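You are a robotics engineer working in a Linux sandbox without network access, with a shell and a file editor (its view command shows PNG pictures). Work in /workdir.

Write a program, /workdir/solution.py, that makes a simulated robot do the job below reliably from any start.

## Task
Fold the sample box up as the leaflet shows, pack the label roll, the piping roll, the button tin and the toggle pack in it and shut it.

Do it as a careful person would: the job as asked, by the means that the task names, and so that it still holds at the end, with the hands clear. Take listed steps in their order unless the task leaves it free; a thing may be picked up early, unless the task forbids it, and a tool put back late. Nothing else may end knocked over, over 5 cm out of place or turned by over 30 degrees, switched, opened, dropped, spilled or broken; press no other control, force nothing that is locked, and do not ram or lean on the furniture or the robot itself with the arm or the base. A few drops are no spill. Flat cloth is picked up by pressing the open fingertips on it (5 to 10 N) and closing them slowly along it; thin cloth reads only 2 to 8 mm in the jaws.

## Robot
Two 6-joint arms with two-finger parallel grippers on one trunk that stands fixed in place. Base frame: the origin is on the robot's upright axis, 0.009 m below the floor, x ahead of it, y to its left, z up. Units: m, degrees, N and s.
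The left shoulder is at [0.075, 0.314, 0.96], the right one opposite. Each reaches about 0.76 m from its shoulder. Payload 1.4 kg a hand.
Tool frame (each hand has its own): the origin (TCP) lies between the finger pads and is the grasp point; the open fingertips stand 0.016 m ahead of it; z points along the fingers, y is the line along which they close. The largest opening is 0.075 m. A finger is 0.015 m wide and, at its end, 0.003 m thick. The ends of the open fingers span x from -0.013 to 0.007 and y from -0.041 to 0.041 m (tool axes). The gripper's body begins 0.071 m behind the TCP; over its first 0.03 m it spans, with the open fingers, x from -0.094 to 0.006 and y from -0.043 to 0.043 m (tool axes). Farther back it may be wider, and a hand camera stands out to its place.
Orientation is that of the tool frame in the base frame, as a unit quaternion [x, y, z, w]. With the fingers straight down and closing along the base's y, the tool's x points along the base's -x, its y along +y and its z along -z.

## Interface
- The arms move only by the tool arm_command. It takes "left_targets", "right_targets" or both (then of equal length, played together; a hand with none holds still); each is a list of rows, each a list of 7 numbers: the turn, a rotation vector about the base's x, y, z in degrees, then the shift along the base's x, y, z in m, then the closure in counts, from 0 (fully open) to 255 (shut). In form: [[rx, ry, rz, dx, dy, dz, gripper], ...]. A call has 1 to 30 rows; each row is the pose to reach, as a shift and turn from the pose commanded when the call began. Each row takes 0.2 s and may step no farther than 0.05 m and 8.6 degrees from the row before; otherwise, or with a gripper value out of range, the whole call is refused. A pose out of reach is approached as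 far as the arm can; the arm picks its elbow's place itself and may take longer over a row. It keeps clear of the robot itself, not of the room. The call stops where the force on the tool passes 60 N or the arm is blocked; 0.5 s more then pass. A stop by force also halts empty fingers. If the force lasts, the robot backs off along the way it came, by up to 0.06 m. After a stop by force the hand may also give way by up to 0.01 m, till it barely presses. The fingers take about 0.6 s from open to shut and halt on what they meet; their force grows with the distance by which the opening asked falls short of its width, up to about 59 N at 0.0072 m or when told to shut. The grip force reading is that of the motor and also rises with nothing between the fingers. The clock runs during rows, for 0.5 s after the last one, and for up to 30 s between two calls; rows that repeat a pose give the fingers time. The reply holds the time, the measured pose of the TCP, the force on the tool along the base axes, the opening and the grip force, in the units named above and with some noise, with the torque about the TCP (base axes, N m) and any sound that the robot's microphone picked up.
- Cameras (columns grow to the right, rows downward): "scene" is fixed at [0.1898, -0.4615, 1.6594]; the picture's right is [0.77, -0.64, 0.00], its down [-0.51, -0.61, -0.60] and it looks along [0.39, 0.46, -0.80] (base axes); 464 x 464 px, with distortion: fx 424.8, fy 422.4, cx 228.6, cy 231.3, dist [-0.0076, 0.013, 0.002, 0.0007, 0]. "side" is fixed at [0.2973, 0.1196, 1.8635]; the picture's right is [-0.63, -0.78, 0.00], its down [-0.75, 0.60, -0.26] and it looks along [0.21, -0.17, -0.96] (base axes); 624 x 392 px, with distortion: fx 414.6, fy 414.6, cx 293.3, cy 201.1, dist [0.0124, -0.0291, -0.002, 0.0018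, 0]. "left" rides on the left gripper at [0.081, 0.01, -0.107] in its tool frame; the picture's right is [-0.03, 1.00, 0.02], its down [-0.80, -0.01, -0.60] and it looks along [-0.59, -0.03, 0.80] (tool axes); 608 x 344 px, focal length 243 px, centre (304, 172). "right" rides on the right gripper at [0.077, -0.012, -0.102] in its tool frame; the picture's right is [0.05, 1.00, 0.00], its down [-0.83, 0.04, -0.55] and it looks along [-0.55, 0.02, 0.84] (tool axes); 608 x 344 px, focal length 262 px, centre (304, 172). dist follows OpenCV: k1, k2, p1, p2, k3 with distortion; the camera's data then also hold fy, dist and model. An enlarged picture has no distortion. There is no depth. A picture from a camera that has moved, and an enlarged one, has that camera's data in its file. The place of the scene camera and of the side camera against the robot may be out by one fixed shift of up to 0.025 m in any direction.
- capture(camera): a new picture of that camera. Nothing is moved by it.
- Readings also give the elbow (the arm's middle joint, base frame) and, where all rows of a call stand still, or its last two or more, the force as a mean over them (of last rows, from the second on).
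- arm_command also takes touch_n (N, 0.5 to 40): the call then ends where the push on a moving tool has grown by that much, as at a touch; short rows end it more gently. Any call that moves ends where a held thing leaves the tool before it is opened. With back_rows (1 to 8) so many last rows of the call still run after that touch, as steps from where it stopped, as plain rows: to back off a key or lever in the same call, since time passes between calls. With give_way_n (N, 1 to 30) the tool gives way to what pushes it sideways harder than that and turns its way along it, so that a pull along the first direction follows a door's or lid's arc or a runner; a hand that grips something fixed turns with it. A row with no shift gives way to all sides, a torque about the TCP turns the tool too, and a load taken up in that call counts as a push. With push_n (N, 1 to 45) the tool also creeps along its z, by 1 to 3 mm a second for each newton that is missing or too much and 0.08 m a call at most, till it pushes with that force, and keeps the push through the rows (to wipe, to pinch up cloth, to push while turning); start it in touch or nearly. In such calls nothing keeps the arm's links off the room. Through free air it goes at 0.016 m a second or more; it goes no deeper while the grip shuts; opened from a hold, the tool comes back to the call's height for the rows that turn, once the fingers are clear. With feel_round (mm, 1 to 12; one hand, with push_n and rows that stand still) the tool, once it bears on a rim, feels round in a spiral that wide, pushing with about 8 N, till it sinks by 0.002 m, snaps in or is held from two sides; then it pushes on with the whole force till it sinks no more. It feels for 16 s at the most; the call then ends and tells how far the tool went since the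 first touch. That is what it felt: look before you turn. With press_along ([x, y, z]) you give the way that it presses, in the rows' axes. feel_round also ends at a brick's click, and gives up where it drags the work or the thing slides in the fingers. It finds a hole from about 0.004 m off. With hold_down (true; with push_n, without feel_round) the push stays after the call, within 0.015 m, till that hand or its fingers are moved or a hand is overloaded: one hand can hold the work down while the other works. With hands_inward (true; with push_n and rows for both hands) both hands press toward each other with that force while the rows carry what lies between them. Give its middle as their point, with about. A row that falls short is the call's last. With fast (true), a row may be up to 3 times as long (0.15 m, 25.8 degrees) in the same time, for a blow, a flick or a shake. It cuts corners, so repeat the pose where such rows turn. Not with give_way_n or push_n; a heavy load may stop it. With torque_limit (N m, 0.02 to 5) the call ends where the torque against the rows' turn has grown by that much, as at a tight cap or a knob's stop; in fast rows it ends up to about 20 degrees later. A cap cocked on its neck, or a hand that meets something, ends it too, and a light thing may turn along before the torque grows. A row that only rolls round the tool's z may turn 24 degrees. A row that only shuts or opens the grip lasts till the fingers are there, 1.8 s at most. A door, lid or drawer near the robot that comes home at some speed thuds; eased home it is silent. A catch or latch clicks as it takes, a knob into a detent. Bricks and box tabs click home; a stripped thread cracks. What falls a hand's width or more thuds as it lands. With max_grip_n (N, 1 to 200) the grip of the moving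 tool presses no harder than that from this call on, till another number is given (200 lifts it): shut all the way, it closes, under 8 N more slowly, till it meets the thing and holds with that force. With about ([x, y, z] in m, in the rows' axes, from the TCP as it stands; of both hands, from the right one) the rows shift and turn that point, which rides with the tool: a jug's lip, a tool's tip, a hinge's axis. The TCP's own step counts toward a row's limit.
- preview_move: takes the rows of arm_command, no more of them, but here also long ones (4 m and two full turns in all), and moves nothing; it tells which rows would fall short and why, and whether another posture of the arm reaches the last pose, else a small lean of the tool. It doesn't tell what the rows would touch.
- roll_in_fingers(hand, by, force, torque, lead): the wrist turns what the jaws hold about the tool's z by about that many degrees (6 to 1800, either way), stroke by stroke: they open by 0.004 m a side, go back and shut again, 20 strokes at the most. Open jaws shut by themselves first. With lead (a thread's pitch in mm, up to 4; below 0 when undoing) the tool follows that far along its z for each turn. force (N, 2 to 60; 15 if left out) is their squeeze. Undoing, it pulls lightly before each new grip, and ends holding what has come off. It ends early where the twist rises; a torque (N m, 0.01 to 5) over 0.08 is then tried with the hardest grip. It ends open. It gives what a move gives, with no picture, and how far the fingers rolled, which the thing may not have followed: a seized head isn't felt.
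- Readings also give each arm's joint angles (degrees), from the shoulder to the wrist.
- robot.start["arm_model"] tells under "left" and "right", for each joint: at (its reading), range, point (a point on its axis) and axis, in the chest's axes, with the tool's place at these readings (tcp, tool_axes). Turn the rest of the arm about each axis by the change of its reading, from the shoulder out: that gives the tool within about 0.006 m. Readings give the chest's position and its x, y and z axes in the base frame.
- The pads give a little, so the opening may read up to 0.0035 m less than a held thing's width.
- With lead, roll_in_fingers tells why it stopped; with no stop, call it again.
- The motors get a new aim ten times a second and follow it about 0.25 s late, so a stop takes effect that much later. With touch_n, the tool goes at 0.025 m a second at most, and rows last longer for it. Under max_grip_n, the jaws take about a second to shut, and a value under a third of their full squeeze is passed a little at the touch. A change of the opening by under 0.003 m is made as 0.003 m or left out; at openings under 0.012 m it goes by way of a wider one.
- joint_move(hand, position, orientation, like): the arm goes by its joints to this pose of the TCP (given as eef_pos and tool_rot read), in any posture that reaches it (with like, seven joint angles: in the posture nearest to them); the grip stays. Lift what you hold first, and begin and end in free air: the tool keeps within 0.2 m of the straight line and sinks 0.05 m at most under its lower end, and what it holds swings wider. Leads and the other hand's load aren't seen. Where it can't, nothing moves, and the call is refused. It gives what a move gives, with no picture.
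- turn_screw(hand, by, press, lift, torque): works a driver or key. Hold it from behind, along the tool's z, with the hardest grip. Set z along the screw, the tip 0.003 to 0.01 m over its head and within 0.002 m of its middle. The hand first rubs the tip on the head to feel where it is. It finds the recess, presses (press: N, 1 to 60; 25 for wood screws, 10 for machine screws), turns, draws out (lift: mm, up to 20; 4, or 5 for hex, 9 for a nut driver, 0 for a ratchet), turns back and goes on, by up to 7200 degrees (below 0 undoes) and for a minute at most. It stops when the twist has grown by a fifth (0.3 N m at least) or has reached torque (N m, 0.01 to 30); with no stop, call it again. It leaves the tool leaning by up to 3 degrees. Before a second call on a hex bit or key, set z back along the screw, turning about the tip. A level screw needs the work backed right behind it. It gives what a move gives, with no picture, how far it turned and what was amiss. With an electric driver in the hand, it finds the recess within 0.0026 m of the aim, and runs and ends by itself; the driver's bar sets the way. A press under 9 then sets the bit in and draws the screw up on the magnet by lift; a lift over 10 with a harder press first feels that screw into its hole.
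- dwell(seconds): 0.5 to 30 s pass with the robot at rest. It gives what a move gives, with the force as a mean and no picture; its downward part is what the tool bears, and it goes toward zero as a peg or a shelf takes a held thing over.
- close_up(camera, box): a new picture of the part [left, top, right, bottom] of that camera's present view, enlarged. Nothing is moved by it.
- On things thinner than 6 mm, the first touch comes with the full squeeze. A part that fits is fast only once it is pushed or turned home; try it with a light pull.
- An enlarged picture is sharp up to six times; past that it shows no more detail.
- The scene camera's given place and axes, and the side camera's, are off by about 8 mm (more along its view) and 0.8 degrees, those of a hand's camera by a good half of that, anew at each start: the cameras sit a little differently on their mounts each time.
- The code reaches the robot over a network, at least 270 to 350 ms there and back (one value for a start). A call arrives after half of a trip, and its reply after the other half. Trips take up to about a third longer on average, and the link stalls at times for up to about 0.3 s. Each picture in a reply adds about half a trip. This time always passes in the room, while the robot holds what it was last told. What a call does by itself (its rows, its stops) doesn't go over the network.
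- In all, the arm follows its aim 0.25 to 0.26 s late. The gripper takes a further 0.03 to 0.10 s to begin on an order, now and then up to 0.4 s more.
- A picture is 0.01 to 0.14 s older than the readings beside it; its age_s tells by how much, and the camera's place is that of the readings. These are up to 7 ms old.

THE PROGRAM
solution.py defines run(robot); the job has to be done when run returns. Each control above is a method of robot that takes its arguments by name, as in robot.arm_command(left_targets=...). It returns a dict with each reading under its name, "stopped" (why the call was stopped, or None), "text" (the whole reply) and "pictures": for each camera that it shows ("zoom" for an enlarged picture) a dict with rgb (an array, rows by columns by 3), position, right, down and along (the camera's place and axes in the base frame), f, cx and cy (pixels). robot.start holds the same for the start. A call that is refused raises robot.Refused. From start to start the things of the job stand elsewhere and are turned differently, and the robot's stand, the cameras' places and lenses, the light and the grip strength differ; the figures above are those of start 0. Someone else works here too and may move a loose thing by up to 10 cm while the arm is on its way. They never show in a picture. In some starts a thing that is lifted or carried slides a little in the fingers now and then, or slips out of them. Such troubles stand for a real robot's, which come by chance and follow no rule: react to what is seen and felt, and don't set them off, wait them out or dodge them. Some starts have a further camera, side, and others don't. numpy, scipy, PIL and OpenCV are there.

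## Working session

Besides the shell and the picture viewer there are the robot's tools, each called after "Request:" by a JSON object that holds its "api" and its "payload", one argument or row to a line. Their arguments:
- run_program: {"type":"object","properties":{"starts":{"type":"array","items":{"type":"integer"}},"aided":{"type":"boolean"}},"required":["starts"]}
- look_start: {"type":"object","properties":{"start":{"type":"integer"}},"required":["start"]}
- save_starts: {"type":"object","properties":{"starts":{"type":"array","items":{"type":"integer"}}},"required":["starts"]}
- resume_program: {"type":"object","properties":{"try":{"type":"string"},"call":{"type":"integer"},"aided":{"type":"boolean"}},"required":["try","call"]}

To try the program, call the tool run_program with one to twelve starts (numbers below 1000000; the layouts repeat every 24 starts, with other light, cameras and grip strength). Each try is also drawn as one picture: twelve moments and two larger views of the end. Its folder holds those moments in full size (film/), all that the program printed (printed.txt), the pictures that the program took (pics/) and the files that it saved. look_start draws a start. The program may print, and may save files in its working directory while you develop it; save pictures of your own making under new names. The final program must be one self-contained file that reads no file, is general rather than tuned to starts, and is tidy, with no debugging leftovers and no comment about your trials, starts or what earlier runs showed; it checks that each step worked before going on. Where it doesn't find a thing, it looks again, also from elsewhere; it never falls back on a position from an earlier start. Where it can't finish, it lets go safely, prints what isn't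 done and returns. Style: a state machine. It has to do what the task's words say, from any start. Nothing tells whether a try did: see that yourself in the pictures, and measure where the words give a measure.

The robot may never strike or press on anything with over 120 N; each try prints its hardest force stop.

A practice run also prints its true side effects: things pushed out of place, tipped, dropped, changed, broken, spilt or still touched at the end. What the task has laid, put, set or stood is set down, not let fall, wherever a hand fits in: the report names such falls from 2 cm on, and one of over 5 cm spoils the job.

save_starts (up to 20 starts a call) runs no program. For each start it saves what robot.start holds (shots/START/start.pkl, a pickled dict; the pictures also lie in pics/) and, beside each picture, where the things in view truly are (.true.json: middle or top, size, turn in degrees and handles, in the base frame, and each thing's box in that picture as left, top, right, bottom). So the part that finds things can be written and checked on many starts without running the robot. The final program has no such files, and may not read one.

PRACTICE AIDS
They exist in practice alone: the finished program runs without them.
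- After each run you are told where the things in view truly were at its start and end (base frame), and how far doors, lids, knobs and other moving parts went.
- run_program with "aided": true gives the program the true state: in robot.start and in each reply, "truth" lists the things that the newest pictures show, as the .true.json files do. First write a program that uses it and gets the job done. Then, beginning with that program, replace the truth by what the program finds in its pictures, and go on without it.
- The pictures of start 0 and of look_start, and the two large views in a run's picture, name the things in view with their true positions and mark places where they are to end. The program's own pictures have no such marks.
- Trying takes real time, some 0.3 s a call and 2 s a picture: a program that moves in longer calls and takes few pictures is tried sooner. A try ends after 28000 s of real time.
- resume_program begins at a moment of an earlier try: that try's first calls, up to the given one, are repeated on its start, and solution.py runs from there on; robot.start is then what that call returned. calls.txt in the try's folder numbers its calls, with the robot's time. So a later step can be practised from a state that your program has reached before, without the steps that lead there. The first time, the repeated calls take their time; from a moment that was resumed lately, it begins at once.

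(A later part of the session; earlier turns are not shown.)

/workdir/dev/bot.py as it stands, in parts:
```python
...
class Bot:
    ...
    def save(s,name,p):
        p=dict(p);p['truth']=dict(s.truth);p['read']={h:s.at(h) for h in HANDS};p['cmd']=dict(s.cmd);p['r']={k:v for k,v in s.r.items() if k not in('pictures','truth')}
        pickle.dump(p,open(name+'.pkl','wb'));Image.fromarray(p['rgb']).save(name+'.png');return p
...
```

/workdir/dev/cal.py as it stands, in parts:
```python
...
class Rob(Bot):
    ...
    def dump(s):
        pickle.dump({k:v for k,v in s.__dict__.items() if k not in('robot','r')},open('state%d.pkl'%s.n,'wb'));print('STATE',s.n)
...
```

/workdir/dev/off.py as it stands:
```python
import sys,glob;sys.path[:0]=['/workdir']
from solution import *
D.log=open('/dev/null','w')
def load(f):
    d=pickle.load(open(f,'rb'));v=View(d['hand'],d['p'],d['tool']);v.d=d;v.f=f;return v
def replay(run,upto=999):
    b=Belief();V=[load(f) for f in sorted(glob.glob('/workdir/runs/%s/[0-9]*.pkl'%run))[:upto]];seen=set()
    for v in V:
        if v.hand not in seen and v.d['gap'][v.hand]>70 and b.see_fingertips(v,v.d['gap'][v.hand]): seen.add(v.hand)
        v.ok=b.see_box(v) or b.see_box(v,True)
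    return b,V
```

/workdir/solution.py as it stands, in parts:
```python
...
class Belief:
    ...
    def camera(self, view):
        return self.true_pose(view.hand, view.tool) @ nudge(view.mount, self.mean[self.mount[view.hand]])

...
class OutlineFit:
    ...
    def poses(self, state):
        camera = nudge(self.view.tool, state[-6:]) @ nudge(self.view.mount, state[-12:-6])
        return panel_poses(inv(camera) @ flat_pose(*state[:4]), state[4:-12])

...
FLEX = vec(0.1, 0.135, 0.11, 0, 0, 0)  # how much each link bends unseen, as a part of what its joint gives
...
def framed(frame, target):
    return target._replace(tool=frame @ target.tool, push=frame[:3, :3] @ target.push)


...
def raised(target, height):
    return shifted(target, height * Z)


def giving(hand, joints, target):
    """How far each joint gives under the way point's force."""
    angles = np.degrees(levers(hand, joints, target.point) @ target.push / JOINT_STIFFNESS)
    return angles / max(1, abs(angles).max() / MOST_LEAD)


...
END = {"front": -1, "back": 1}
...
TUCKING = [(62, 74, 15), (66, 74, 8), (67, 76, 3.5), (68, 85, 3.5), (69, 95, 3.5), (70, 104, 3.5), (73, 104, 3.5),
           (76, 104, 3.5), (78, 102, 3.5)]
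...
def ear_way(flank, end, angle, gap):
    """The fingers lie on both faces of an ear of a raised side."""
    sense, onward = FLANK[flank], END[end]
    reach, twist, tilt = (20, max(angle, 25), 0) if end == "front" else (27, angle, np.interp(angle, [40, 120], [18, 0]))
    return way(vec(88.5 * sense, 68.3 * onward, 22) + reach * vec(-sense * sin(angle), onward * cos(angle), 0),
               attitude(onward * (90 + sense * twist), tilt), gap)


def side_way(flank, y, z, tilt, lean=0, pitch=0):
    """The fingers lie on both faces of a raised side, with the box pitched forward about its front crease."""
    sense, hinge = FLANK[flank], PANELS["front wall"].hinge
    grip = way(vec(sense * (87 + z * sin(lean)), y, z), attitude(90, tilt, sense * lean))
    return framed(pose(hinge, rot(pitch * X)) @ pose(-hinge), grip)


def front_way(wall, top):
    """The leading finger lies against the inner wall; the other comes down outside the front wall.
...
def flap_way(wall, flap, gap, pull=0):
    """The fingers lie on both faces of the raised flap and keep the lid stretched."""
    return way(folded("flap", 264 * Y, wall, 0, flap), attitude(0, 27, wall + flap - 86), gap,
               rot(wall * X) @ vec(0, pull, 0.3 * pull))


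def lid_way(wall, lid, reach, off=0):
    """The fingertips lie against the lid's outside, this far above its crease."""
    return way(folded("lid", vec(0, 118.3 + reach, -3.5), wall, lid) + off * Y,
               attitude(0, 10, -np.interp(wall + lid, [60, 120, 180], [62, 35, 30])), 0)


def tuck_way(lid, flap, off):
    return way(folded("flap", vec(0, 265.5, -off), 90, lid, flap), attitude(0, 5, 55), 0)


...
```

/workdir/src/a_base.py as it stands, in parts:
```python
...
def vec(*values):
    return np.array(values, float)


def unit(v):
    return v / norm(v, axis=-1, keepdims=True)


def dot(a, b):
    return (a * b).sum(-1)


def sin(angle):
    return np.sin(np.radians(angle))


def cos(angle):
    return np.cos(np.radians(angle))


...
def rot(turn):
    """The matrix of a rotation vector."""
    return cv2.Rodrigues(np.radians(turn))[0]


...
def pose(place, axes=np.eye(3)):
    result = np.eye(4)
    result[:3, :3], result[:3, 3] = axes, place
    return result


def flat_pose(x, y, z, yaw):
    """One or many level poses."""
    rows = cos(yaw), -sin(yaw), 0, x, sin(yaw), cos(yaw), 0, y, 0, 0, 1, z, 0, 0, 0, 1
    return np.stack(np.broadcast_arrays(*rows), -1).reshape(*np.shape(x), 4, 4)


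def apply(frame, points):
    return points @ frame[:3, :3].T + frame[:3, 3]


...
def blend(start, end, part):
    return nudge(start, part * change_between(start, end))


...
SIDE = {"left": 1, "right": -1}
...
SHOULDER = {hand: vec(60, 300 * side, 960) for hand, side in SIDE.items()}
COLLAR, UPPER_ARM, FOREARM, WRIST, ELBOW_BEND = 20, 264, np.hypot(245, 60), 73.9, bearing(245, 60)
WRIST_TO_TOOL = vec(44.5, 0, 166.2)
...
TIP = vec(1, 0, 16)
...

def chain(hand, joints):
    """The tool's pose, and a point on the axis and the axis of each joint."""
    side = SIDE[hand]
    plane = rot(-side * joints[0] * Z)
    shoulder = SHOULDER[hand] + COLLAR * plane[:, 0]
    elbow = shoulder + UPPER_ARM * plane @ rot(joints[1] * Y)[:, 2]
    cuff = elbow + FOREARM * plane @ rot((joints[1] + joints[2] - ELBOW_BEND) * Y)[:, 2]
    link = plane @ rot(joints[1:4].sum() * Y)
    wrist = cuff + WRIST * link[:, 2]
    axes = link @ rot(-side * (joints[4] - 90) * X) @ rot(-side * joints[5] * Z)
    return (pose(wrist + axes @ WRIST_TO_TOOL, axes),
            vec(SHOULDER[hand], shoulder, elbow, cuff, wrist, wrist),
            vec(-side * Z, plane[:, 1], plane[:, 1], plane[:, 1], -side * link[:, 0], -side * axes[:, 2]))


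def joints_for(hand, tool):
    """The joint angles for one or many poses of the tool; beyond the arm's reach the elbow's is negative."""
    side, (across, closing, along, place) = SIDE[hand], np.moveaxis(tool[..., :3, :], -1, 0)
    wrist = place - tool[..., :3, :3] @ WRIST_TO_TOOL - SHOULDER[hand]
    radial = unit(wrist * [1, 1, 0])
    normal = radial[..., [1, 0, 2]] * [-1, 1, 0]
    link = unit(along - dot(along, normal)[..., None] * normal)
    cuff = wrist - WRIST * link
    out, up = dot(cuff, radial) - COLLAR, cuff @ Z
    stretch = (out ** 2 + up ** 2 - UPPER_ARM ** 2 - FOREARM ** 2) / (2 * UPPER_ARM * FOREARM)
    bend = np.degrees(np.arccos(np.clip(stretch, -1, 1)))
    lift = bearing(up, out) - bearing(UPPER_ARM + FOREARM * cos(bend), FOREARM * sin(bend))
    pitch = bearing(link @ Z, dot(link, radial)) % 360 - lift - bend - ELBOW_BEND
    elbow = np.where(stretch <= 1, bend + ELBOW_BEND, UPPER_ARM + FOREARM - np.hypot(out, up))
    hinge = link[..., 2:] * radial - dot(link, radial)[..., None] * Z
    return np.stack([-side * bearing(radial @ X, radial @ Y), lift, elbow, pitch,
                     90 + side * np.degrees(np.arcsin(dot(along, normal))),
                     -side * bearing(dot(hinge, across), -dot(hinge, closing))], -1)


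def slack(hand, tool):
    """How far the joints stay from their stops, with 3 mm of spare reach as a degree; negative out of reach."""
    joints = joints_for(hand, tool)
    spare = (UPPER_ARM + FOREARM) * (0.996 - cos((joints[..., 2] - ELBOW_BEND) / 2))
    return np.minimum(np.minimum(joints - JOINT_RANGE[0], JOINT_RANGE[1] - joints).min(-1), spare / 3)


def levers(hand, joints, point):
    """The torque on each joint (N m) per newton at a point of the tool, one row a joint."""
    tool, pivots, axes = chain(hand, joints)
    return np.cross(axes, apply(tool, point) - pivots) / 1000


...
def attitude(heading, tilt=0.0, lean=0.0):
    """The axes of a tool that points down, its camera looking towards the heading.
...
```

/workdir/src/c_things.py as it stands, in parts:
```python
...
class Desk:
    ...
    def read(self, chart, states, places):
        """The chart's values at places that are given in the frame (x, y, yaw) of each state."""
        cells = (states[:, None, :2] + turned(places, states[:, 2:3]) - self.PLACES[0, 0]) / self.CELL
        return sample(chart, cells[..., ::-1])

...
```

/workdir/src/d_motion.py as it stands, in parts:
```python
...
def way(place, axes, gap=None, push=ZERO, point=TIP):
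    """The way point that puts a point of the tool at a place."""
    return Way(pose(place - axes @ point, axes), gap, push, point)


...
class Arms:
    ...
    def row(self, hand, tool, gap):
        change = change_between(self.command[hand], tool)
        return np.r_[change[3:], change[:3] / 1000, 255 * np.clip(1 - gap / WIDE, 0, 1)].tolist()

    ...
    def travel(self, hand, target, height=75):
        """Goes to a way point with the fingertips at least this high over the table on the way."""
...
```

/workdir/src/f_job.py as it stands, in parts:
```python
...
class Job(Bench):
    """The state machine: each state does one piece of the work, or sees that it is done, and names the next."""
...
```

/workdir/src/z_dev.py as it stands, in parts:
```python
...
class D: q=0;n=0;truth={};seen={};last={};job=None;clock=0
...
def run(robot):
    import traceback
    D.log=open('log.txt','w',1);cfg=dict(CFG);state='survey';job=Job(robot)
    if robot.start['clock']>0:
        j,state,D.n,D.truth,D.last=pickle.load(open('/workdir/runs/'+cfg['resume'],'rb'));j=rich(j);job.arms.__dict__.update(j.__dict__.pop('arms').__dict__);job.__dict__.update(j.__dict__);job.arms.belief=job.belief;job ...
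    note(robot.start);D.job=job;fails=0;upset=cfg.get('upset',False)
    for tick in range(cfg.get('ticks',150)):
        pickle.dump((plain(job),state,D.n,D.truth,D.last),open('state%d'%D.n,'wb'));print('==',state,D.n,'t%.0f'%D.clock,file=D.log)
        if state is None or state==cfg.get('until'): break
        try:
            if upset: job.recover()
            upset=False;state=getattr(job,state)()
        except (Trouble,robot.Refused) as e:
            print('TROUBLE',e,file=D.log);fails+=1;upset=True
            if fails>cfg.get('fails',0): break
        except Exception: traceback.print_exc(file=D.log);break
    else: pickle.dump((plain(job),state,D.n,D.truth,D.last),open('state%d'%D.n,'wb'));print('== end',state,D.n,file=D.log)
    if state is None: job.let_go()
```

```bash
cd /workdir && rg(){ N=900 ./lg runs/085_start$1 all | awk -v a=$2 -v b=$3 '($1+0>=a && $1+0<=b)' | cut -c1-150; echo; }; rg 0 36 46; rg 0 115 120; rg 11 26 45; rg 11 132 135; rg 3 44 55; grep -h SIGHT runs/085_start3/log.txt | head -1;  for s in 2 5 11; do grep 'out of reach' runs/085_start$s/log.txt | sed 's/approached as far as the arm can//;s/  */ /g'| cut -c1-220; done; rg 7 188 194
```

```text
37 SIGHT label roll 0.60 [506. -99.] [8. 12.]
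41 put:13 r[329 -262 2] g20/4 F[0 0 -2]
42 put:15 r[329 -261 1] g62/0 F[0 0 -2] | heard: thud
44 SIGHT label roll 0.26 [419.4 -344. ] [73.4 -164. ]

115 crease:14 l[-68 2 3] g75/0 F[0 0 -4]
116 crease:19 l[-69 3 3] g66/44 F[4 0 -36] | box[416 41 750 -107 0]
117 crease:20 l[-69 10 14] g44/0 F[6 0 -36] | ls=6 box[411 19 750 -107 0] stopped in row 12 (left hand): the force on the tool passed its limit at 60 
118 crease:20 l[-63 3 1] g46/0 F[6 0 -36]
120 crease:23 l[-100 -6 57] g75/0 | box[405 17 750 -106 0]

26 SEE r q1.00 moved [0 -1 0] err [2 -13 -1 -1]
26 SIGHT label roll 0.78 [363. 279.] [5. -8.]
26 SIGHT piping roll 0.91 [339. 132.] [0. -9.]
26 SIGHT button tin 0.88 [528. -256.] [-7. -11.]
26 SIGHT toggle pack 0.82 [347. -253.] [-8. -7.]
28 SIGHT button tin 0.76 [528. -257.] [-7. -12.]
32 put:13 r[-148 396 3] g50/11 F[0 0 -2]
33 put:15 r[-147 396 4] g61/0 F[0 0 -2]
35 SIGHT button tin 0.78 [453.9 -299. ] [-8.1 -11. ]
37 SIGHT toggle pack 0.72 [348. -254.] [-7. -8.]
39 pick:7 r[-35 421 2] g38/10 | heard: crack
41 put:13 r[-57 459 2] g37/7 F[0 0 -2]
42 put:15 r[-57 459 1] g48/0 F[0 0 -2]
44 SIGHT toggle pack 0.71 [343.7 -299.1] [-8.3 -8.1]

132 crease:14 l[-67 0 2] g75/0 F[0 0 -4]
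133 crease:19 l[-71 1 4] g65/28 F[4 0 -36] | box[419 57 742 -105 0]
134 crease:20 l[-77 9 13] g51/6 F[6 0 -36] | ls=15 box[418 49 742 -105 0] stopped in row 9 (left hand): the force on the tool passed its limit at 60 N
135 crease:20 l[-71 2 2] g49/10 F[6 0 -36] | ls=37

44 SIGHT toggle pack 0.33 [414.4 -268.5] [-10.6 28.5]
47 SIGHT label roll 0.28 [389. 240.] [-3. -5.]
49 SIGHT label roll 0.31 [390. 242.] [-2. -3.]
51 SIGHT label roll 0.40 [391. 241.] [-1. -4.]
53 SIGHT label roll 0.29 [389. 240.] [-3. -5.]
55 SIGHT label roll 0.30 [389. 241.] [-3. -4.]

26 SIGHT label roll 0.46 [388. 242.] [-4. -3.]
229 fold_front:22 l[-28 -18 0] g0/44 | rs=82 left hand out of reach, : row 2 (row 2: the arm would meet the other arm; short by 0.018 m and 3.0 degrees)
162 bend_ear:11 r[ 68 -67 23] g5/1 | rfe=87 rs=88 right hand out of reach, : row 25 (row 25: the arm would meet the other arm; short by 0.002 m and 5.0 degrees)
204 visit:3 l[-72 -66 64] g40/0 | left hand out of reach, : row 5 (row 5: the arm would meet the other arm; short by 0.006 m and 4.0 degrees)
189 bend_ear:11 r[62 68 24] g4/1 | rbe=96 rs=91
190 bend_ear:11 r[78 48 24] g4/2 | rbe=153 rs=84
191 bend_ear:13 r[77 48 24] g2/18 | rbe=154 rs=88
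193 bend_ear:15 r[77 48 24] g5/1 | rbe=150 rs=84
194 bend_ear:17 r[58 74 79] g30/0 | rbe=90 rs=79
```

```bash
cd /workdir
cat > src/z_exp.py <<'E'
def exp(self):
    import re
    rng=np.random.default_rng(int(abs(self.arms.read('left')[0,3])*10));A=self.arms;out=[]
    while len(out)<700:
        P={};c=vec(rng.uniform(330,450),rng.uniform(-40,40),rng.uniform(780,830));a=rng.uniform(10,170)
        u=unit(vec(cos(a),sin(a),rng.uniform(-.35,.35)))
        for h in SIDE:
            R=rot(-SIDE[h]*rng.uniform(-10,50)*(rng.random()<.6)*X)@attitude(rng.uniform(-130,130)-40*SIDE[h],rng.uniform(-10,20),rng.uniform(-10,10))
            P[h]=[way(c+SIDE[h]*u*d,R).tool for d in np.linspace(135,-10,30)]
        if min(slack(h,np.array(P[h])).min() for h in SIDE)<3: continue
        try: t=A.robot.preview_move(**{h+'_targets':[A.row(h,T,5) for T in P[h]] for h in SIDE})['text']
        except A.robot.Refused as e: t='REF '+str(e)
        if len(out)<2: print(t[:700],file=D.log)
        out.append((P,t))
    pickle.dump(out,open('meet.pkl','wb'));raise KeyError
Job.exp=exp
E
./build "state='exp'"; sed -i "s/state='survey';job/state=cfg.get('state','survey');job/" src/z_dev.py;  ./build "state='exp'"; sed -n '/^class Desk/,$p' src/c_things.py
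```

```text
class Desk:
    """The table's edges and the leaflet's stand, as some views show them."""

    CELL = 5
    PLACES = grid((550, 0), (500, 850), CELL)

    def __init__(self, belief, views):
        def chart(feature, height):
            total = seen = 0
            for view in views:
                values = feature(np.log(plan(belief, view, self.PLACES, height)))
                rays = np.insert(self.PLACES, 2, belief.table, -1) - belief.camera(view)[:3, 3]
                weight = np.isfinite(values) * unit(rays)[..., 2] ** 4
                total, seen = total + weight * np.nan_to_num(values), seen + weight
            return cv2.blur(total / (seen + 1e-3), (3, 3))

        def brown(logs):
            return np.clip(logs @ vec(2, -1, -1) / 0.25 - 1, -1, 1)

        def pale_green(logs):
            return np.where(brown(logs) > 0, np.nan, np.clip((logs @ vec(-1, 2.3, -1) + 0.15) / 0.1, -1, 1))

        self.stand = self.find_stand({height: chart(brown, height) for height in (0, 45, 90)})
        self.table = self.find_table(chart(pale_green, 0))

    def read(self, chart, states, places):
        """The chart's values at places that are given in the frame (x, y, yaw) of each state."""
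        cells = (states[:, None, :2] + turned(places, states[:, 2:3]) - self.PLACES[0, 0]) / self.CELL
        return sample(chart, cells[..., ::-1])

    def find_stand(self, charts):
        """The middle of the stand's front edge and its direction, from the two large pictures on the leaflet."""
        pictures, paper = [-130, -103, -76, 75, 97, 120], [-185, -165, -35, 0, 35, 160, 185]

        def score(states):
            return sum(weight * self.read(charts[height], states, vec(*[(x, height / 2) for x in row])).mean(1)
                       for weight, height, row in ((3, 45, pictures), (-1, 45, paper), (-1, 0, pictures),
                                                   (-1, 90, pictures)))

        return optimise(score, vec(700, 0, -90), vec(250, 700, 45), 3000)

    def find_table(self, chart):
        """The middle of the table's front edge and its direction."""
        def strips(sense):
            depths = sense * vec(6, 15, 30, 50)
            ends = vec(*product(TABLE_HALF_WIDTH - depths, range(30, 300, 30)))
            return np.r_[vec(*product(range(-570, 571, 30), depths)), ends, ends * [-1, 1]]

        def score(states):
            return (self.read(chart, states, strips(1)) - self.read(chart, states, strips(-1))).mean(1)

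        return optimise(score, vec(230, 0, -90), vec(130, 250, 30))

    def support(self, places):
        """How far places lie within the table's edges."""
        return -outside_box(turned(places - self.table[:2], -self.table[2]) - (0, 400), (TABLE_HALF_WIDTH, 400))

    def clearance(self, places):
        """How far places lie from the foot of the stand."""
        return outside_box(turned(places - self.stand[:2], -self.stand[2]) - (0, 200), (210, 200))
```

Request:
{"api": "run_program", "payload": {
  "starts": [5],
  "aided": true
}}

```text
start 5: the program ran to its end; ended at 252 s after 700 calls; force stops 0; side effects: none; picture: runs/086_start5/film.png
truly, at the start (base frame, m): sample box middle [0.415, -0.014, 0.74], turned -107.0 degrees; label roll middle [0.584, 0.181, 0.749]; sample box inside top [0.417, -0.014, 0.742], turned -107.0 degrees; piping roll middle [0.396, -0.407, 0.748]; button tin middle [0.453, 0.201, 0.749], turned -133.0 degrees; toggle pack middle [0.341, -0.236, 0.749], turned -10.0 degrees; sample box right front ear middle [0.29, -0.091, 0.74], turned to -0.0 degrees (shut 90.0, open 0.0); sample box right side middle [0.383, -0.119, 0.74], turned to 0.0 degrees (shut 90.0, open 0.0); sample box right back ear middle [0.474, -0.146, 0.74], turned to 0.0 degrees (shut 90.0, open 0.0); sample box front wall middle [0.324, 0.013, 0.74], turned to -0.0 degrees (shut 90.0, open 0.0); sample box wall top middle [0.298, 0.021, 0.74], turned to -0.0 degrees (shut 90.0, open 0.0); sample box inner wall middle [0.273, 0.029, 0.74], turned to 0.0 degrees (shut 90.0, open 0.0); sample box back wall middle [0.506, -0.041, 0.74], turned to -0.0 degrees (shut 90.0, open 0.0); sample box right lid wing middle [0.567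, -0.163, 0.74], turned to 0.0 degrees (shut 90.0, open 0.0); sample box left front ear middle [0.353, 0.119, 0.74], turned to -0.0 degrees (shut 90.0, open 0.0); sample box left side middle [0.447, 0.092, 0.74], turned to 0.0 degrees (shut 90.0, open 0.0)
truly, at the end (base frame, m): sample box middle [0.415, -0.014, 0.74], turned -107.0 degrees; label roll middle [0.584, 0.181, 0.749]; sample box inside top [0.417, -0.014, 0.742], turned -107.0 degrees; piping roll middle [0.396, -0.407, 0.748]; button tin middle [0.453, 0.201, 0.749], turned -133.0 degrees; toggle pack middle [0.341, -0.236, 0.749], turned -10.0 degrees; sample box right front ear middle [0.29, -0.091, 0.74], turned to -0.0 degrees (shut 90.0, open 0.0); sample box right side middle [0.383, -0.119, 0.74], turned to 0.0 degrees (shut 90.0, open 0.0); sample box right back ear middle [0.474, -0.146, 0.74], turned to 0.0 degrees (shut 90.0, open 0.0); sample box front wall middle [0.324, 0.013, 0.74], turned to -0.0 degrees (shut 90.0, open 0.0); sample box wall top middle [0.298, 0.021, 0.74], turned to -0.0 degrees (shut 90.0, open 0.0); sample box inner wall middle [0.273, 0.029, 0.74], turned to 0.0 degrees (shut 90.0, open 0.0); sample box back wall middle [0.506, -0.041, 0.74], turned to -0.0 degrees (shut 90.0, open 0.0); sample box right lid wing middle [0.567, -0.163, 0.74], turned to 0.0 degrees (shut 90.0, open 0.0); sample box left front ear middle [0.353, 0.119, 0.74], turned to -0.0 degrees (shut 90.0, open 0.0); sample box left side middle [0.447, 0.092, 0.74], turned to 0.0 degrees (shut 90.0, open 0.0)
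truly, parts that move: sample box right front ear turns from 90 (shut) to 0 (open) degrees: -0 at the start, -0 to -0 on the way, -0 at the end; sample box right side turns from 90 (shut) to 0 (open) degrees: 0 at the start, 0 to 0 on the way, 0 at the end; sample box right back ear turns from 90 (shut) to 0 (open) degrees: 0 at the start, 0 to 0 on the way, 0 at the end; sample box front wall turns from 90 (shut) to 0 (open) degrees: -0 at the start, -0 to -0 on the way, -0 at the end; sample box wall top turns from 90 (shut) to 0 (open) degrees: -0 at the start, -0 to -0 on the way, -0 at the end; sample box inner wall turns from 90 (shut) to 0 (open) degrees: 0 at the start, 0 to 0 on the way, 0 at the end; sample box back wall turns from 90 (shut) to 0 (open) degrees: -0 at the start, -0 to -0 on the way, -0 at the end; sample box right lid wing turns from 90 (shut) to 0 (open) degrees: 0 at the start, 0 to 0 on the way, 0 at the end
```

```bash
cd /workdir && head -c 1500 $(./last)/log.txt
```

```text
== exp 0 t0
every row is in reach
left hand would fall short: row 29 (row 29: the arm would meet the other arm; short by 0.003 m and 0.0 degrees; another posture of the arm reaches the last pose)
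Traceback (most recent call last):
  File "solution.py", line 1716, in run
    upset=False;state=getattr(job,state)()
                      ~~~~~~~~~~~~~~~~~~^^
  File "solution.py", line 1737, in exp
    pickle.dump(out,open('meet.pkl','wb'));raise KeyError
                                           ^^^^^^^^^^^^^^
KeyError
```

```bash
cd /workdir && : > src/z_exp.py && cat > dev/meet.py <<'E'
import sys;sys.path[:0]=['/workdir/dev']
from off import *
import re
from scipy.optimize import least_squares
out=pickle.load(open('/workdir/runs/086_start5/meet.pkl','rb'));S=[];free=[]
def frames(h,T):
    t,p,a=chain(h,joints_for(h,T));return T,p
for P,t in out:
    m=[(int(a),b) for a,b in re.findall(r'\(row (\d+): ([^;]*);',t)]
    if not m: free.append([frames(h,P[h][-1]) for h in SIDE]);continue
    r,why=min(m)
    if 'other arm' in why and r>1: S.append([frames(h,blend(P[h][r-2],P[h][r-1],.5)) for h in SIDE])
print(len(S),len(free))
def arr(S): return [(np.array([s[i][0] for s in S]),np.array([s[i][1] for s in S])) for i in(0,1)]
S=arr(S);free=arr(free)
def balls(x,T,p):
    C=[];R=[];K=(len(x)-2)//7
    for k in range(K):
        q=x[7*k:7*k+7];L=np.linspace(q[:3],q[3:6],5);C.append(np.einsum('nij,kj->nki',T[:,:3,:3],L)+T[:,None,:3,3]);R+=[q[6]]*5
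    for (i,j,n),r in zip(((2,3,8),(3,4,3)),x[-2:]):
        C.append(p[:,None,i]+np.linspace(0,1,n)[:,None]*(p[:,None,j]-p[:,None,i]));R+=[r]*n
    return np.concatenate(C,1),np.array(R)
def dist(x,S,arg=False):
    (a,r),(b,_)=balls(x,*S[0]),balls(x,*S[1]);d=(norm(a[:,:,None]-b[:,None],axis=-1)-r[:,None]-r).reshape(len(a),-1)
    return np.divmod(d.argmin(1),len(r)) if arg else d.min(1)
if __name__=='__main__':
  for x0 in ([0,0,10,-44,0,-70,15, -44,-10,-90,-44,10,-90,55, -44,0,-100,-44,0,-166,45, 0,0,-110,85,0,-110,25, 45,45],[0,0,10,-44,0,-70,25, -44,0,-80,-44,0,-166,55, 45,45]):
    f=least_squares(lambda x:np.r_[dist(x,S),np.minimum(0,dist(x,free)),(x-x0)/30],np.array(x0,float),loss='soft_l1',f_scale=4,max_nfev=60);d=dist(f.x,S)
    print(np.percentile(d,[1,10,50,90,99]));i=np.r_[dist(f.x,S,True)];K=(len(x0)-2)//7
    for k in range(K): print(f.x[7*k:7*k+7].round(),(i//5==k).sum())
    print(f.x[-2:],(i>=5*K).sum(),(i>=5*K+8).sum());np.save('/workdir/dev/meet%d.npy'%K,f.x)
E
python3 dev/meet.py
```

```text
180 487
[-8.  -2.4  4.1 17.4 34.2]
[  7.  -7.  29. -44.  -4. -81.   4.] 49
[-130. -108.  -91. -169.  135. -101.   10.] 124
[ -82.   56.  -86. -108.  -49. -192.    6.] 67
[   4.   10. -159.  164.  -44. -150.    7.] 89
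[2.7 5.6] 31 31
[-13.8  -4.3   6.4  40.9 108.3]
[  34.   -5.   82.  -88.    2. -136.    7.] 98
[-147.  130. -160. -180. -128. -189.   14.] 169
[4.2 8.3] 93 75
```

```bash
cd /workdir && cat > /tmp/t.py <<'E'
import pickle,re,collections
out=pickle.load(open('/workdir/runs/086_start5/meet.pkl','rb'))
c=collections.Counter(re.sub(r'[\d.]+','#',re.sub(r'(\d+, )+','',t))[:150] for P,t in out)
for k,v in c.most_common(7): print(v,k)
print([t for P,t in out if 'rows' in t][0][:300])
E
python3 /tmp/t.py
```

```text
487 every row is in reach
136 left hand would fall short: row # (row #: the arm would meet the other arm; short by # m and # degrees; another posture of the arm reaches the last po
40 right hand would fall short: row # (row #: the arm would meet the other arm; short by # m and # degrees; another posture of the arm reaches the last p
14 right hand would fall short: row # (row #: the arm would meet the robot's body; short by # m and # degrees; another posture of the arm reaches the las
10 left hand would fall short: row # (row #: the arm would meet the other arm; short by # m and # degrees; no clear posture reaches the last pose from he
9 left hand would fall short: row # (row #: the arm would meet the robot's body; short by # m and # degrees; another posture of the arm reaches the last
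4 left hand would fall short: row # (row #: the arm would meet the robot's body; short by # m and # degrees; no clear posture reaches the last pose fromTraceback (most recent call last):
  File "/tmp/t.py", line 5, in <module>
    print([t for P,t in out if 'rows' in t][0][:300])
          ~~~~~~~~~~~~~~~~~~~~~~~~~~~~~~~~~^^^
IndexError: list index out of range
```

```bash
cd /workdir; cat > src/z_exp.py <<'E'
def exp(self):
    rng=np.random.default_rng(1);A=self.arms;out=[]
    def att(h): return rot(-SIDE[h]*rng.uniform(-10,50)*(rng.random()<.6)*X)@attitude(rng.uniform(-130,130)-40*SIDE[h],rng.uniform(-10,20),rng.uniform(-10,10))
    while len(out)<720:
        c=vec(rng.uniform(330,450),rng.uniform(40,90),830);L=way(c,att('left'),5)
        if slack('left',L.tool)<12: continue
        try: A.travel('left',L)
        except Trouble: continue
        n=0
        while n<18:
            a=rng.uniform(0,180);u=unit(vec(cos(a),sin(a),rng.uniform(-.3,.3)));R=att('right')
            P=dict(left=[A.command['left']]*30,read=A.read('left'),right=[way(c-u*d,R).tool for d in np.linspace(255,-20,30)])
            if slack('right',np.array(P['right'])).min()<3: continue
            try: t=A.robot.preview_move(right_targets=[A.row('right',T,5) for T in P['right']])['text']
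            except A.robot.Refused as e: continue
            out.append((P,t));n+=1
    pickle.dump(out,open('meet.pkl','wb'))
Job.exp=exp
E
./build "state='exp'"; sed -i 's/086_start5/087_start5/' dev/meet.py
```

```text
(no output)
```

Request:
{"api": "run_program", "payload": {
  "starts": [0],
  "aided": true
}}

```text
start 0: the program ran to its end; ended at 454 s after 771 calls; force stops 0; side effects: none; picture: runs/087_start0/film.png
truly, at the start (base frame, m): sample box middle [0.462, 0.105, 0.75], turned -63.0 degrees; label roll middle [0.498, -0.111, 0.759]; sample box inside top [0.464, 0.106, 0.752], turned -63.0 degrees; piping roll middle [0.482, -0.208, 0.759]; button tin middle [0.45, 0.304, 0.759], turned 62.0 degrees; toggle pack middle [0.584, 0.346, 0.76], turned -33.0 degrees; sample box left side middle [0.413, 0.203, 0.75], turned to 0.0 degrees (shut 90.0, open 0.0); sample box left front ear middle [0.326, 0.159, 0.75], turned to -0.0 degrees (shut 90.0, open 0.0); sample box left back ear middle [0.497, 0.246, 0.75], turned to 0.0 degrees (shut 90.0, open 0.0)
truly, at the end (base frame, m): sample box middle [0.462, 0.105, 0.75], turned -63.0 degrees; label roll middle [0.498, -0.111, 0.759]; sample box inside top [0.464, 0.106, 0.752], turned -63.0 degrees; piping roll middle [0.482, -0.208, 0.759]; button tin middle [0.45, 0.304, 0.759], turned 62.0 degrees; toggle pack middle [0.584, 0.346, 0.76], turned -33.0 degrees; sample box left front ear middle [0.326, 0.159, 0.75], turned to -0.0 degrees (shut 90.0, open 0.0); sample box left side middle [0.413, 0.203, 0.75], turned to 0.0 degrees (shut 90.0, open 0.0); sample box left back ear middle [0.497, 0.246, 0.75], turned to 0.0 degrees (shut 90.0, open 0.0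); sample box front wall middle [0.377, 0.062, 0.75], turned to -0.0 degrees (shut 90.0, open 0.0); sample box left lid wing middle [0.586, 0.279, 0.75], turned to 0.0 degrees (shut 90.0, open 0.0); sample box wall top middle [0.353, 0.05, 0.75], turned to -0.0 degrees (shut 90.0, open 0.0); sample box inner wall middle [0.33, 0.038, 0.75], turned to -0.0 degrees (shut 90.0, open 0.0); sample box back wall middle [0.547, 0.148, 0.75], turned to -0.0 degrees (shut 90.0, open 0.0); sample box right front ear middle [0.425, -0.037, 0.75], turned to -0.0 degrees (shut 90.0, open 0.0); sample box lid middle [0.628, 0.188, 0.75], turned to -0.0 degrees (shut 90.0, open 0.0)
truly, parts that move: sample box left side turns from 90 (shut) to 0 (open) degrees: 0 at the start, 0 to 0 on the way, 0 at the end; sample box left front ear turns from 90 (shut) to 0 (open) degrees: -0 at the start, -0 to -0 on the way, -0 at the end; sample box left back ear turns from 90 (shut) to 0 (open) degrees: 0 at the start, 0 to 0 on the way, 0 at the end; sample box front wall turns from 90 (shut) to 0 (open) degrees: -0 at the start, -0 to -0 on the way, -0 at the end; sample box wall top turns from 90 (shut) to 0 (open) degrees: -0 at the start, -0 to -0 on the way, -0 at the end; sample box inner wall turns from 90 (shut) to 0 (open) degrees: -0 at the start, -0 to -0 on the way, -0 at the end; sample box right front ear turns from 90 (shut) to 0 (open) degrees: -0 at the start, -0 to -0 on the way, -0 at the end; sample box right side turns from 90 (shut) to 0 (open) degrees: 0 at the start, 0 to 0 on the way, 0 at the end
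```

```bash
cd /workdir && : > src/z_exp.py; sed -i 's/087_start5/087_start0/' dev/meet.py; python3 dev/meet.py
```

```text
421 101
[-23.4 -10.7   0.2  11.3  36.2]
[  0.   9.  20. -46.   0. -72. -18.] 0
[ -70.  -37. -284.  -82.  226. -371.   12.] 14
[ 132.  -22. -115.  -37.   74. -197.  -26.] 30
[   0.   -1. -136.   85.  -17. -146.  -59.] 0
[-2.  67.8] 798 798
[-19.3 -11.8   0.6  11.8  61. ]
[ 31.  -5.  17. -57.   4. -72.   6.] 70
[ -51.    4. -179.  -41.    0. -158.   66.] 769
[40. 45.] 3 0
```

```bash
cd /workdir && cat > dev/meet.py <<'E'
import sys;sys.path[:0]=['/workdir/dev']
from off import *
import re
from scipy.optimize import least_squares
def frames(h,T):
    t,p,a=chain(h,joints_for(h,T));z=unit(p[4]-p[3]);f=unit(p[3]-p[2]);y=a[3]
    return np.array([T,pose(p[4],np.c_[np.cross(y,z),y,z]),pose(p[3],np.c_[np.cross(y,f),y,f])])
F=[0]*9+[1]*5+[2]*4
def balls(x,T): x=x.reshape(-1,4);return np.einsum('nkij,kj->nki',T[:,F,:3,:3],x[:,:3])+T[:,F,:3,3],x[:,3]
def dist(x,S,arg=False):
    (a,r),(b,_)=balls(x,S[:,0]),balls(x,S[:,1]);d=(norm(a[:,:,None]-b[:,None],axis=-1)-r[:,None]-r).reshape(len(a),-1)
    return np.divmod(d.argmin(1),len(r)) if arg else d.min(1)
if __name__=='__main__':
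  out=pickle.load(open('/workdir/runs/087_start0/meet.pkl','rb'));best=1e9
  for key in('left','read'):
    S=[];free=[]
    for P,t in out:
        m=[(int(a),b,float(c)) for a,b,c in re.findall(r'\(row (\d+): ([^;]*); short by ([\d.]+)',t)];L=frames('left',P['read'] if key=='read' else P['left'][0])
        if not m: free.append([L,frames('right',P['right'][-1])]);continue
        r,why,sh=min(m)
        if 'other arm' in why and r>2: S.append([L,frames('right',blend(P['right'][r-2],P['right'][r-1],.5))])
    S=np.array(S);free=np.array(free)
    x0=vec([0,0,5,8],[-15,0,-25,18],[-35,0,-55,30],[-65,0,-85,35],[-25,0,-85,35],[-44,0,-110,40],[-44,0,-166,45],[40,0,-110,12],[85,0,-110,20],[0,0,0,40],[-50,0,0,40],[50,0,0,40],[0,20,-74,40],[0,-20,-74,40],[0,0,-50,35],[0,0,-100,35],[0,0,-150,35],[0,0,-200,35]).ravel()
    f=least_squares(lambda x:np.r_[dist(x,S),np.minimum(0,dist(x,free)),(x-x0)/8],x0,loss='soft_l1',f_scale=4,max_nfev=40);d=dist(f.x,S)
    print(key,len(S),f.cost,np.percentile(d,[1,10,50,90,99]))
    if f.cost<best: best=f.cost;np.save('/workdir/dev/meet.npy',f.x);i=np.r_[dist(f.x,S,True)];txt=' '.join('%d%s:%d'%(F[k],f.x[4*k:4*k+4].round().astype(int),(i==k).sum()) for k in range(len(F)))
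  print(re.sub(' +',' ',txt))
E
python3 dev/meet.py
```

```text
Traceback (most recent call last):
  File "/workdir/dev/meet.py", line 24, in <module>
    f=least_squares(lambda x:np.r_[dist(x,S),np.minimum(0,dist(x,free)),(x-x0)/8],x0,loss='soft_l1',f_scale=4,max_nfev=40);d=dist(f.x,S)
  File "/workdir/dev/meet.py", line 24, in <lambda>
    f=least_squares(lambda x:np.r_[dist(x,S),np.minimum(0,dist(x,free)),(x-x0)/8],x0,loss='soft_l1',f_scale=4,max_nfev=40);d=dist(f.x,S)
                                   ~~~~^^^^^
  File "/workdir/dev/meet.py", line 11, in dist
    (a,r),(b,_)=balls(x,S[:,0]),balls(x,S[:,1]);d=(norm(a[:,:,None]-b[:,None],axis=-1)-r[:,None]-r).reshape(len(a),-1)
                ~~~~~^^^^^^^^^^
  File "/workdir/dev/meet.py", line 9, in balls
    def balls(x,T): x=x.reshape(-1,4);return np.einsum('nkij,kj->nki',T[:,F,:3,:3],x[:,:3])+T[:,F,:3,3],x[:,3]
                                             ~~~~~~~~~~~~~~~~~~~~~~~~~~~~~~~~~~~~~~~~~~~~~~^~~~~~~~~~~~
ValueError: operands could not be broadcast together with shapes (421,18,3) (18,421,3) 
```

```bash
cd /workdir && sed -i "s/x=x.reshape(-1,4);return np.einsum('nkij,kj->nki',T\[:,F,:3,:3\],x\[:,:3\])+T\[:,F,:3,3\]/x=x.reshape(-1,4);T=T[:,F];return np.einsum('nkij,kj->nki',T[...,:3,:3],x[:,:3])+T[...,:3,3]/" dev/meet.py; python3 dev/meet.py 2>&1 | tail -4
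```

```text
left 421 3364.082407719472 [-10.5  -5.1   0.    6.2  13.7]
read 421 4359.548420611755 [-11.9  -6.   -0.    6.8  40.8]
0[1 1 9 5]:60 0[-28 43 -25 8]:11 0[-28 0 84 6]:6 0[-101 21 -81 12]:45 0[ 14 -34 -81 7]:9 0[108 -17 76 11]:6 0[ -27 4 -189 16]:9 0[ 62 -31 -107 10]:16 0[ 131 0 -125 0]:15 1[-11 2 7 28]:33 1[-79 -1 5 28]:513 1[28 9 -1 25]:17 1[-14 13 -56 30]:17 1[-15 -1 -51 38]:64 2[ 40 2 -31 22]:15 2[-31 -18 -80 40]:5 2[ -1 1 -152 33]:1 2[ 0 0 -200 35]:0
```

```bash
cd /workdir; python3 - <<'E'
p='src/a_base.py';s=open(p).read()
a=s.index('def joints_for');b=s.index('    cuff = wrist - WRIST * link')
s=s[:a]+'''def wrist_of(hand, tool):
    """The wrist's place from the shoulder, its level direction from there, and the link and the hinge that bear it."""
    wrist, along = tool[..., :3, 3] - tool[..., :3, :3] @ WRIST_TO_TOOL - SHOULDER[hand], tool[..., :3, 2]
    radial = unit(wrist * [1, 1, 0])
    link = unit(dot(along, radial)[..., None] * radial + along * Z)
    return wrist, radial, link, link[..., 2:] * radial - dot(link, radial)[..., None] * Z


def joints_for(hand, tool):
    """The joint angles for one or many poses of the tool; beyond the arm's reach the elbow's is negative."""
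    side, (across, closing, along) = SIDE[hand], np.moveaxis(tool[..., :3, :3], -1, 0)
    wrist, radial, link, hinge = wrist_of(hand, tool)
    normal = radial[..., [1, 0, 2]] * [-1, 1, 0]
'''+s[b:]
s=s.replace('''    hinge = link[..., 2:] * radial - dot(link, radial)[..., None] * Z
    return np.stack''','''    return np.stack''')
s=s.replace('''def levers(hand''','''def balls_of(hand, tool):
    """The middles of the balls that cover the wrist's motor, the forearm's end, the gripper and its camera."""
    wrist, radial, link, hinge = wrist_of(hand, tool)
    arm = [25 * hinge, -27 * hinge, -79 * hinge, -55 * link, -WRIST * link - 70 * radial]
    gripper = [tool[..., :3, :3] @ point for point in vec([-30, 0, 86], [25, 0, 86], [135, 0, 56])]
    return SHOULDER[hand] + wrist[..., None, :] + np.stack(arm + gripper, -2)


def space_between(left, right):
    """How far the arms stay apart with their tools at these poses."""
    offsets = balls_of("left", left)[..., None, :] - balls_of("right", right)[..., None, :, :]
    return (norm(offsets, axis=-1) - BALL_RADII - BALL_RADII[:, None]).min((-2, -1))


def levers(hand''')
s=s.replace('''

def chain(hand''','''BALL_RADII = vec(28, 30, 29, 42, 35, 35, 35, 18)


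def chain(hand''',1)
open(p,'w').write(s)
E
./build ""; cat > /tmp/t.py <<'E'
import sys,re;sys.path[:0]=['/workdir/dev']
from off import *
import solution as S
from scipy.optimize import least_squares
out=pickle.load(open('/workdir/runs/087_start0/meet.pkl','rb'));L=[];R=[]
for P,t in out:
    m=[(int(a),b) for a,b in re.findall(r'\(row (\d+): ([^;]*);',t)]
    if m and 'other arm' in m[0][1] and m[0][0]>2:
        r=m[0][0];T=blend(P['right'][r-2],P['right'][r-1],.5)
        if norm(apply(T,TIP)-apply(P['left'][0],TIP))>45: L.append(P['left'][0]);R.append(T)
L=np.array(L);R=np.array(R);x0=BALL_RADII.copy()
def f(x): S.BALL_RADII=x;return space_between(L,R)
print(len(L),np.percentile(f(x0),[1,10,50,90,99]));x=least_squares(lambda x:np.r_[f(x),x-x0],x0,loss='soft_l1',f_scale=4).x;print(x,np.percentile(f(x),[1,10,50,90,99]))
def cmd(h,t):
    j=joints_for(h,t.tool);return chain(h,j+(1+FLEX)*giving(h,j,t))[0]
def sp(B,l,r):
    l,r=framed(B,l),framed(B,r);return int(space_between(l.tool,r.tool)),int(space_between(cmd('left',l),cmd('right',r)))
def show(n,B,l,rs): 
    v=np.array([sp(B,*(r if l is None else (l,r))) for r in rs]);print(n,'real',v[:,0].tolist(),'cmd',v[:,1].tolist())
B=flat_pose(419,13,741,-106)
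E=[ear_way('right',e,a,5) for e in END for a in(25,60,90,120,151)]+[raised(ear_way('right',e,86,5),55) for e in END]
show('old',B,way(vec(-50,0,1.5),attitude(90,10,-22),0,-12*Z),E)
for y,tilt,lean in((0,8,12),(30,0,12),(30,-8,12),(30,0,20)): show((y,tilt,lean),B,side_way('left',y,15,tilt,lean)._replace(push=-8*Z),E)
B=flat_pose(414,15,741,-106);Fw=[front_way(*a) for a in((20,0),(60,10),(90,12),(90,42),(90,72))]
for B in(flat_pose(414,15,741,-106),flat_pose(430,30,741,-93),flat_pose(495,18,741,-80)):
    show('front',B,way(vec(-25,-14,1.5),attitude(90,4,-38),0,-20*Z),Fw);show('press',B,way(vec(-65,-67,49),attitude(90,4,-65),0,-16*Z),[front_way(90,180)])
B=flat_pose(390,-50,741,0);H=way(vec(0,5,1.5),attitude(0,10,32),0,-22*Z)
show('lift',B,None,[(flap_way(w,74-w/6,0,4),H) for w in(0,20,40,50,60)]+[(lid_way(94,22,25)._replace(push=-4*Y),H)])
show('shut',B,None,[(lid_way(90,s[0],35)._replace(push=vec(0,-2,-4)),tuck_way(*s)) for s in TUCKING[::4]])
E
python3 /tmp/t.py
```

```text
281 [-43.  -27.7  -7.2   4.3  24.4]
[21.  22.6 28.5 44.7 18.1 16.7 10.9 12.5] [-13.2  -7.4  -0.1   8.8  43.3]
old real [76, 36, 11, 16, 48, 96, 76, 40, 17, 50, 15, 66] cmd [70, 30, 7, 15, 50, 119, 91, 65, 37, 55, 31, 71]
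(0, 8, 12) real [87, 56, 31, 32, 60, 101, 80, 45, 28, 62, 22, 66] cmd [87, 47, 21, 24, 54, 110, 89, 53, 31, 57, 26, 76]
(30, 0, 12) real [87, 59, 57, 50, 61, 98, 77, 48, 28, 55, 50, 51] cmd [103, 77, 54, 42, 54, 98, 78, 44, 19, 48, 52, 60]
(30, -8, 12) real [91, 58, 49, 67, 69, 86, 65, 35, 26, 59, 68, 41] cmd [98, 63, 48, 62, 78, 91, 73, 47, 40, 69, 67, 38]
(30, 0, 20) real [105, 77, 74, 69, 83, 122, 103, 70, 50, 77, 71, 76] cmd [121, 94, 72, 63, 79, 123, 103, 68, 45, 73, 74, 85]
front real [56, 42, 28, 26, 15] cmd [58, 64, 64, 57, 46]
press real [84] cmd [88]
front real [56, 51, 33, 25, 16] cmd [60, 75, 63, 57, 50]
press real [93] cmd [102]
front real [56, 58, 47, 43, 39] cmd [75, 91, 89, 82, 74]
press real [93] cmd [129]
lift real [292, 226, 150, 103, 53, 148] cmd [325, 271, 194, 152, 110, 151]
shut real [217, 207, 208] cmd [218, 207, 207]
```

```bash
cd /workdir && cat > rg <<'E'
#!/bin/sh
# ./rg run start from to
N=3000 ./lg runs/$1_start$2 all | awk -v a=$3 -v b=$4 '($1+0>=a && $1+0<=b)' | sed 's/ moved / m/;s/ err / e/' | cut -c1-${W:-140} | head -${M:-60}; echo
E
chmod +x rg; ./rg 085 0 156 196; ./rg 085 2 196 229
```

```text
156 MISS l q0.47 m[0 0 0] e[1 37 1 2] ls+11
156 SEE l search q0.98 m[-27 -12 0] e[6 8 1 1]
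156 STROKE left left side -1 16 75
158 crease:14 l[-26 -5 3] g75/0 F[0 0 -4]
159 crease:19 l[-24 -6 2] g70/0 F[4 0 -27] | ls=76
160 crease:20 l[36 8 3] g40/14 F[4 0 -27] | lbe=-16 lfe=-16 ls=142 box[391 -109 750 -107 0]
162 crease:23 l[64 -8 55] g75/0 | lbe=-3 lfe=-3 ls=84 box[392 -55 750 -108 0]
163 SEE l q0.98 m[-11 0 0] e[6 8 1 1]
163 BRING True [398. -48. -107.] l[28,22] r[9,18,10,20,36,30,28,43,38,43,40,27,35,10] crowd 0
165 SEE l q0.95 m[1 2 0] e[5 9 0 1]
167 take:4 l[-87 -5 2] g2/60 | ls=78 box[393 -53 750 -108 0]
168 fold_ears:15 l[-86 -3 2] g2/25 F[0 0 -8] | ls=76
170 MISS r q0.62 m[0 0 0] e[4 8 0 1] ls+11
170 SEE r search q0.96 m[-2 0 -1] e[3 6 1 1] ls+5
172 bend_ear:11 r[69 -59 22] g5/1 | ls=74 rfe=109 rs=87 box[391 -57 750 -109 0]
173 bend_ear:11 r[77 -49 22] g5/1 | rfe=145 rs=86
174 bend_ear:13 r[77 -49 22] g3/20 | rfe=150 rs=88
176 bend_ear:15 r[77 -49 23] g6/3 | rfe=144 rs=83 box[389 -57 750 -109 0]
177 bend_ear:17 r[71 -55 23] g5/0 | rfe=126 stopped in row 7 (right hand): the held thing left the tool
178 bend_ear:17 l[-84 -4 3] g2/25 F[0 0 -8] r[69 -69 57] g30/0 | rfe=88 rs=79
181 SEE r q0.90 m[-5 0 0] e[6 5 1 1] ls+6
183 bend_ear:11 r[59 67 22] g5/1 | rbe=90 rs=92
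184 bend_ear:11 r[75 49 26] g5/0 | rbe=150 rs=89
185 bend_ear:13 r[77 48 26] g2/20 | rbe=154
187 bend_ear:15 r[75 49 26] g5/2 | rbe=149 rs=86
188 bend_ear:17 r[61 71 77] g30/0 | rbe=86 rs=80
190 fold_ears:19 l[-88 -4 5] g2/24 | box[392 -59 751 -109 1]
191 release:1 l[-83 -3 7] g40/0 | ls=70 box[386 -83 755 -108 3]
192 visit:3 l[-91 0 94] g40/0 | box[383 -79 750 -108 0]
193 MISS l q0.57 m[0 0 0] e[13 26 1 0] rbe+5 ls+10
193 SEE l search q0.78 m[-21 3 0] e[6 7 0 1] ls+11
196 SEE r q0.85 m[0 0 0] e[5 7 0 1] ls+10

196 SEE l q0.82 m[0 1 0] e[-11 10 0 1] ls+3
196 BRING True [406. 4. -107.] l[36,23,25,20] r[5,32,30] crowd 0
198 SEE l q0.95 m[0 1 0] e[-12 10 0 1]
200 take:4 l[-88 -34 6] g2/58 | ls=90
201 press_front:6 l[-89 -59 31] g2/58 F[0 0 -5] | fw=44 box[392 5 790 -107 43]
203 press_front:8 l[-87 -34 7] g2/58 | fw=22 box[416 -7 741 -108 0]
204 release:1 l[-88 -36 7] g40/0 | ls=81
206 SEE l q0.96 m[-2 1 0] e[-12 8 0 1]
206 BRING True [404. 2. -106.] l[37,23,26,19] r[5,33,31] crowd 0
208 SEE l q0.91 m[0 0 0] e[-12 8 0 1]
209 hold:3 l[-26 -16 3] g0/44 F[0 0 -3]
210 hold:4 l[-28 -14 3] g0/44 F[0 0 -20]
212 SEE r q0.98 m[2 -1 0] e[-12 9 0 1]
213 fold_front:18 r[44 -171 12] g0/43 F[0 1 0]
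214 fold_front:21 r[44 -167 21] g0/43 F[0 1 0] | fw=28 wt=2
215 fold_front:21 r[43 -163 33] g8/0 F[-1 2 0] | fw=29 iw=2
216 fold_front:21 r[43 -155 44] g19/0 F[-1 3 -1] | fw=35 iw=4 wt=5
217 fold_front:21 r[43 -141 57] g31/0 F[-1 4 -2] | fw=41 iw=8 wt=9
218 fold_front:21 r[42 -118 66] g42/0 F[-1 5 -4] | fw=42 iw=14 wt=27
219 fold_front:21 r[37 -100 61] g54/0 F[-1 4 -6] | fw=52 iw=13 wt=36
220 fold_front:21 r[37 -91 66] g56/0 F[-1 3 -4] | fw=62 iw=8 wt=31
221 fold_front:21 r[37 -80 69] g56/0 F[-1 2 -2] | fw=75 iw=5 wt=25
222 fold_front:21 r[37 -68 70] g56/0 F[-1 2 -2] | fw=86 rfe=89 wt=22
223 fold_front:21 r[37 -65 69] g56/0 F[0 2 -1] | fw=89 lfe=90
224 fold_front:21 r[38 -64 69] g56/0 F[0 2 -1] | lfe=92 rfe=91
225 fold_front:21 r[38 -62 69] g56/0 F[0 2 -1] | fw=91 rfe=94 wt=24
226 fold_front:21 r[37 -57 67] g59/0 F[0 2 -1] | lfe=100 rfe=104 wt=30
227 fold_front:21 r[37 -53 65] g58/0 F[1 3 -2] | fw=93 iw=8 lfe=111 rfe=120 wt=36
228 fold_front:21 r[37 -52 65] g58/0 F[1 4 -3] | lfe=114 rfe=122
229 fold_front:22 l[-28 -18 0] g0/44 | rs=82 left hand out of reach, approached as far as the arm can: row 2 (row 2: the arm would meet the 
```

```bash
cd /workdir; for r in 033 035; do f=$(ls -d runs/${r}_*)/log.txt; wc -l $f; grep -o '[a-z]*=[-0-9]*\|^[a-z]* ' $f | tr '\n' ' ' | cut -c1-1100; echo; done; tail -22 runs/033_*/log.txt | cut -c1-200 | head -3
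```

```text
18 runs/033_start2/log.txt
fw=86 iw=15 lfe=93 rfe=93 wt=59 ls=84 rs=84 wt=65 ls=87 rs=87 wt=81 iw=13 wt=83 fw=89 iw=11 fw=91 iw=49 ls=90 rs=90 wt=98 iw=56 lfe=90 rfe=90   fw=89 iw=77 ls=89 rs=89 wt=86 iw=83 wt=82 fw=90 iw=103 wt=70 iw=108 

11 runs/035_start2/log.txt
wt=72   iw=98 wt=81 

[224]  | fw=86 iw=15 lfe=93 rfe=93 wt=59 | box [0 0 0] 0 0 | r [ 39.1 -28.9  67.3] F[ 0  1 -5]
[225] left away | ls=84 rs=84 wt=65 | box [0 0 0] 0 0 | l [-114.    19.3   66. ] F[1 0 0] | r [ 39.  -26.7  62.7] F[ 0  0 -3]
STATE 225
```

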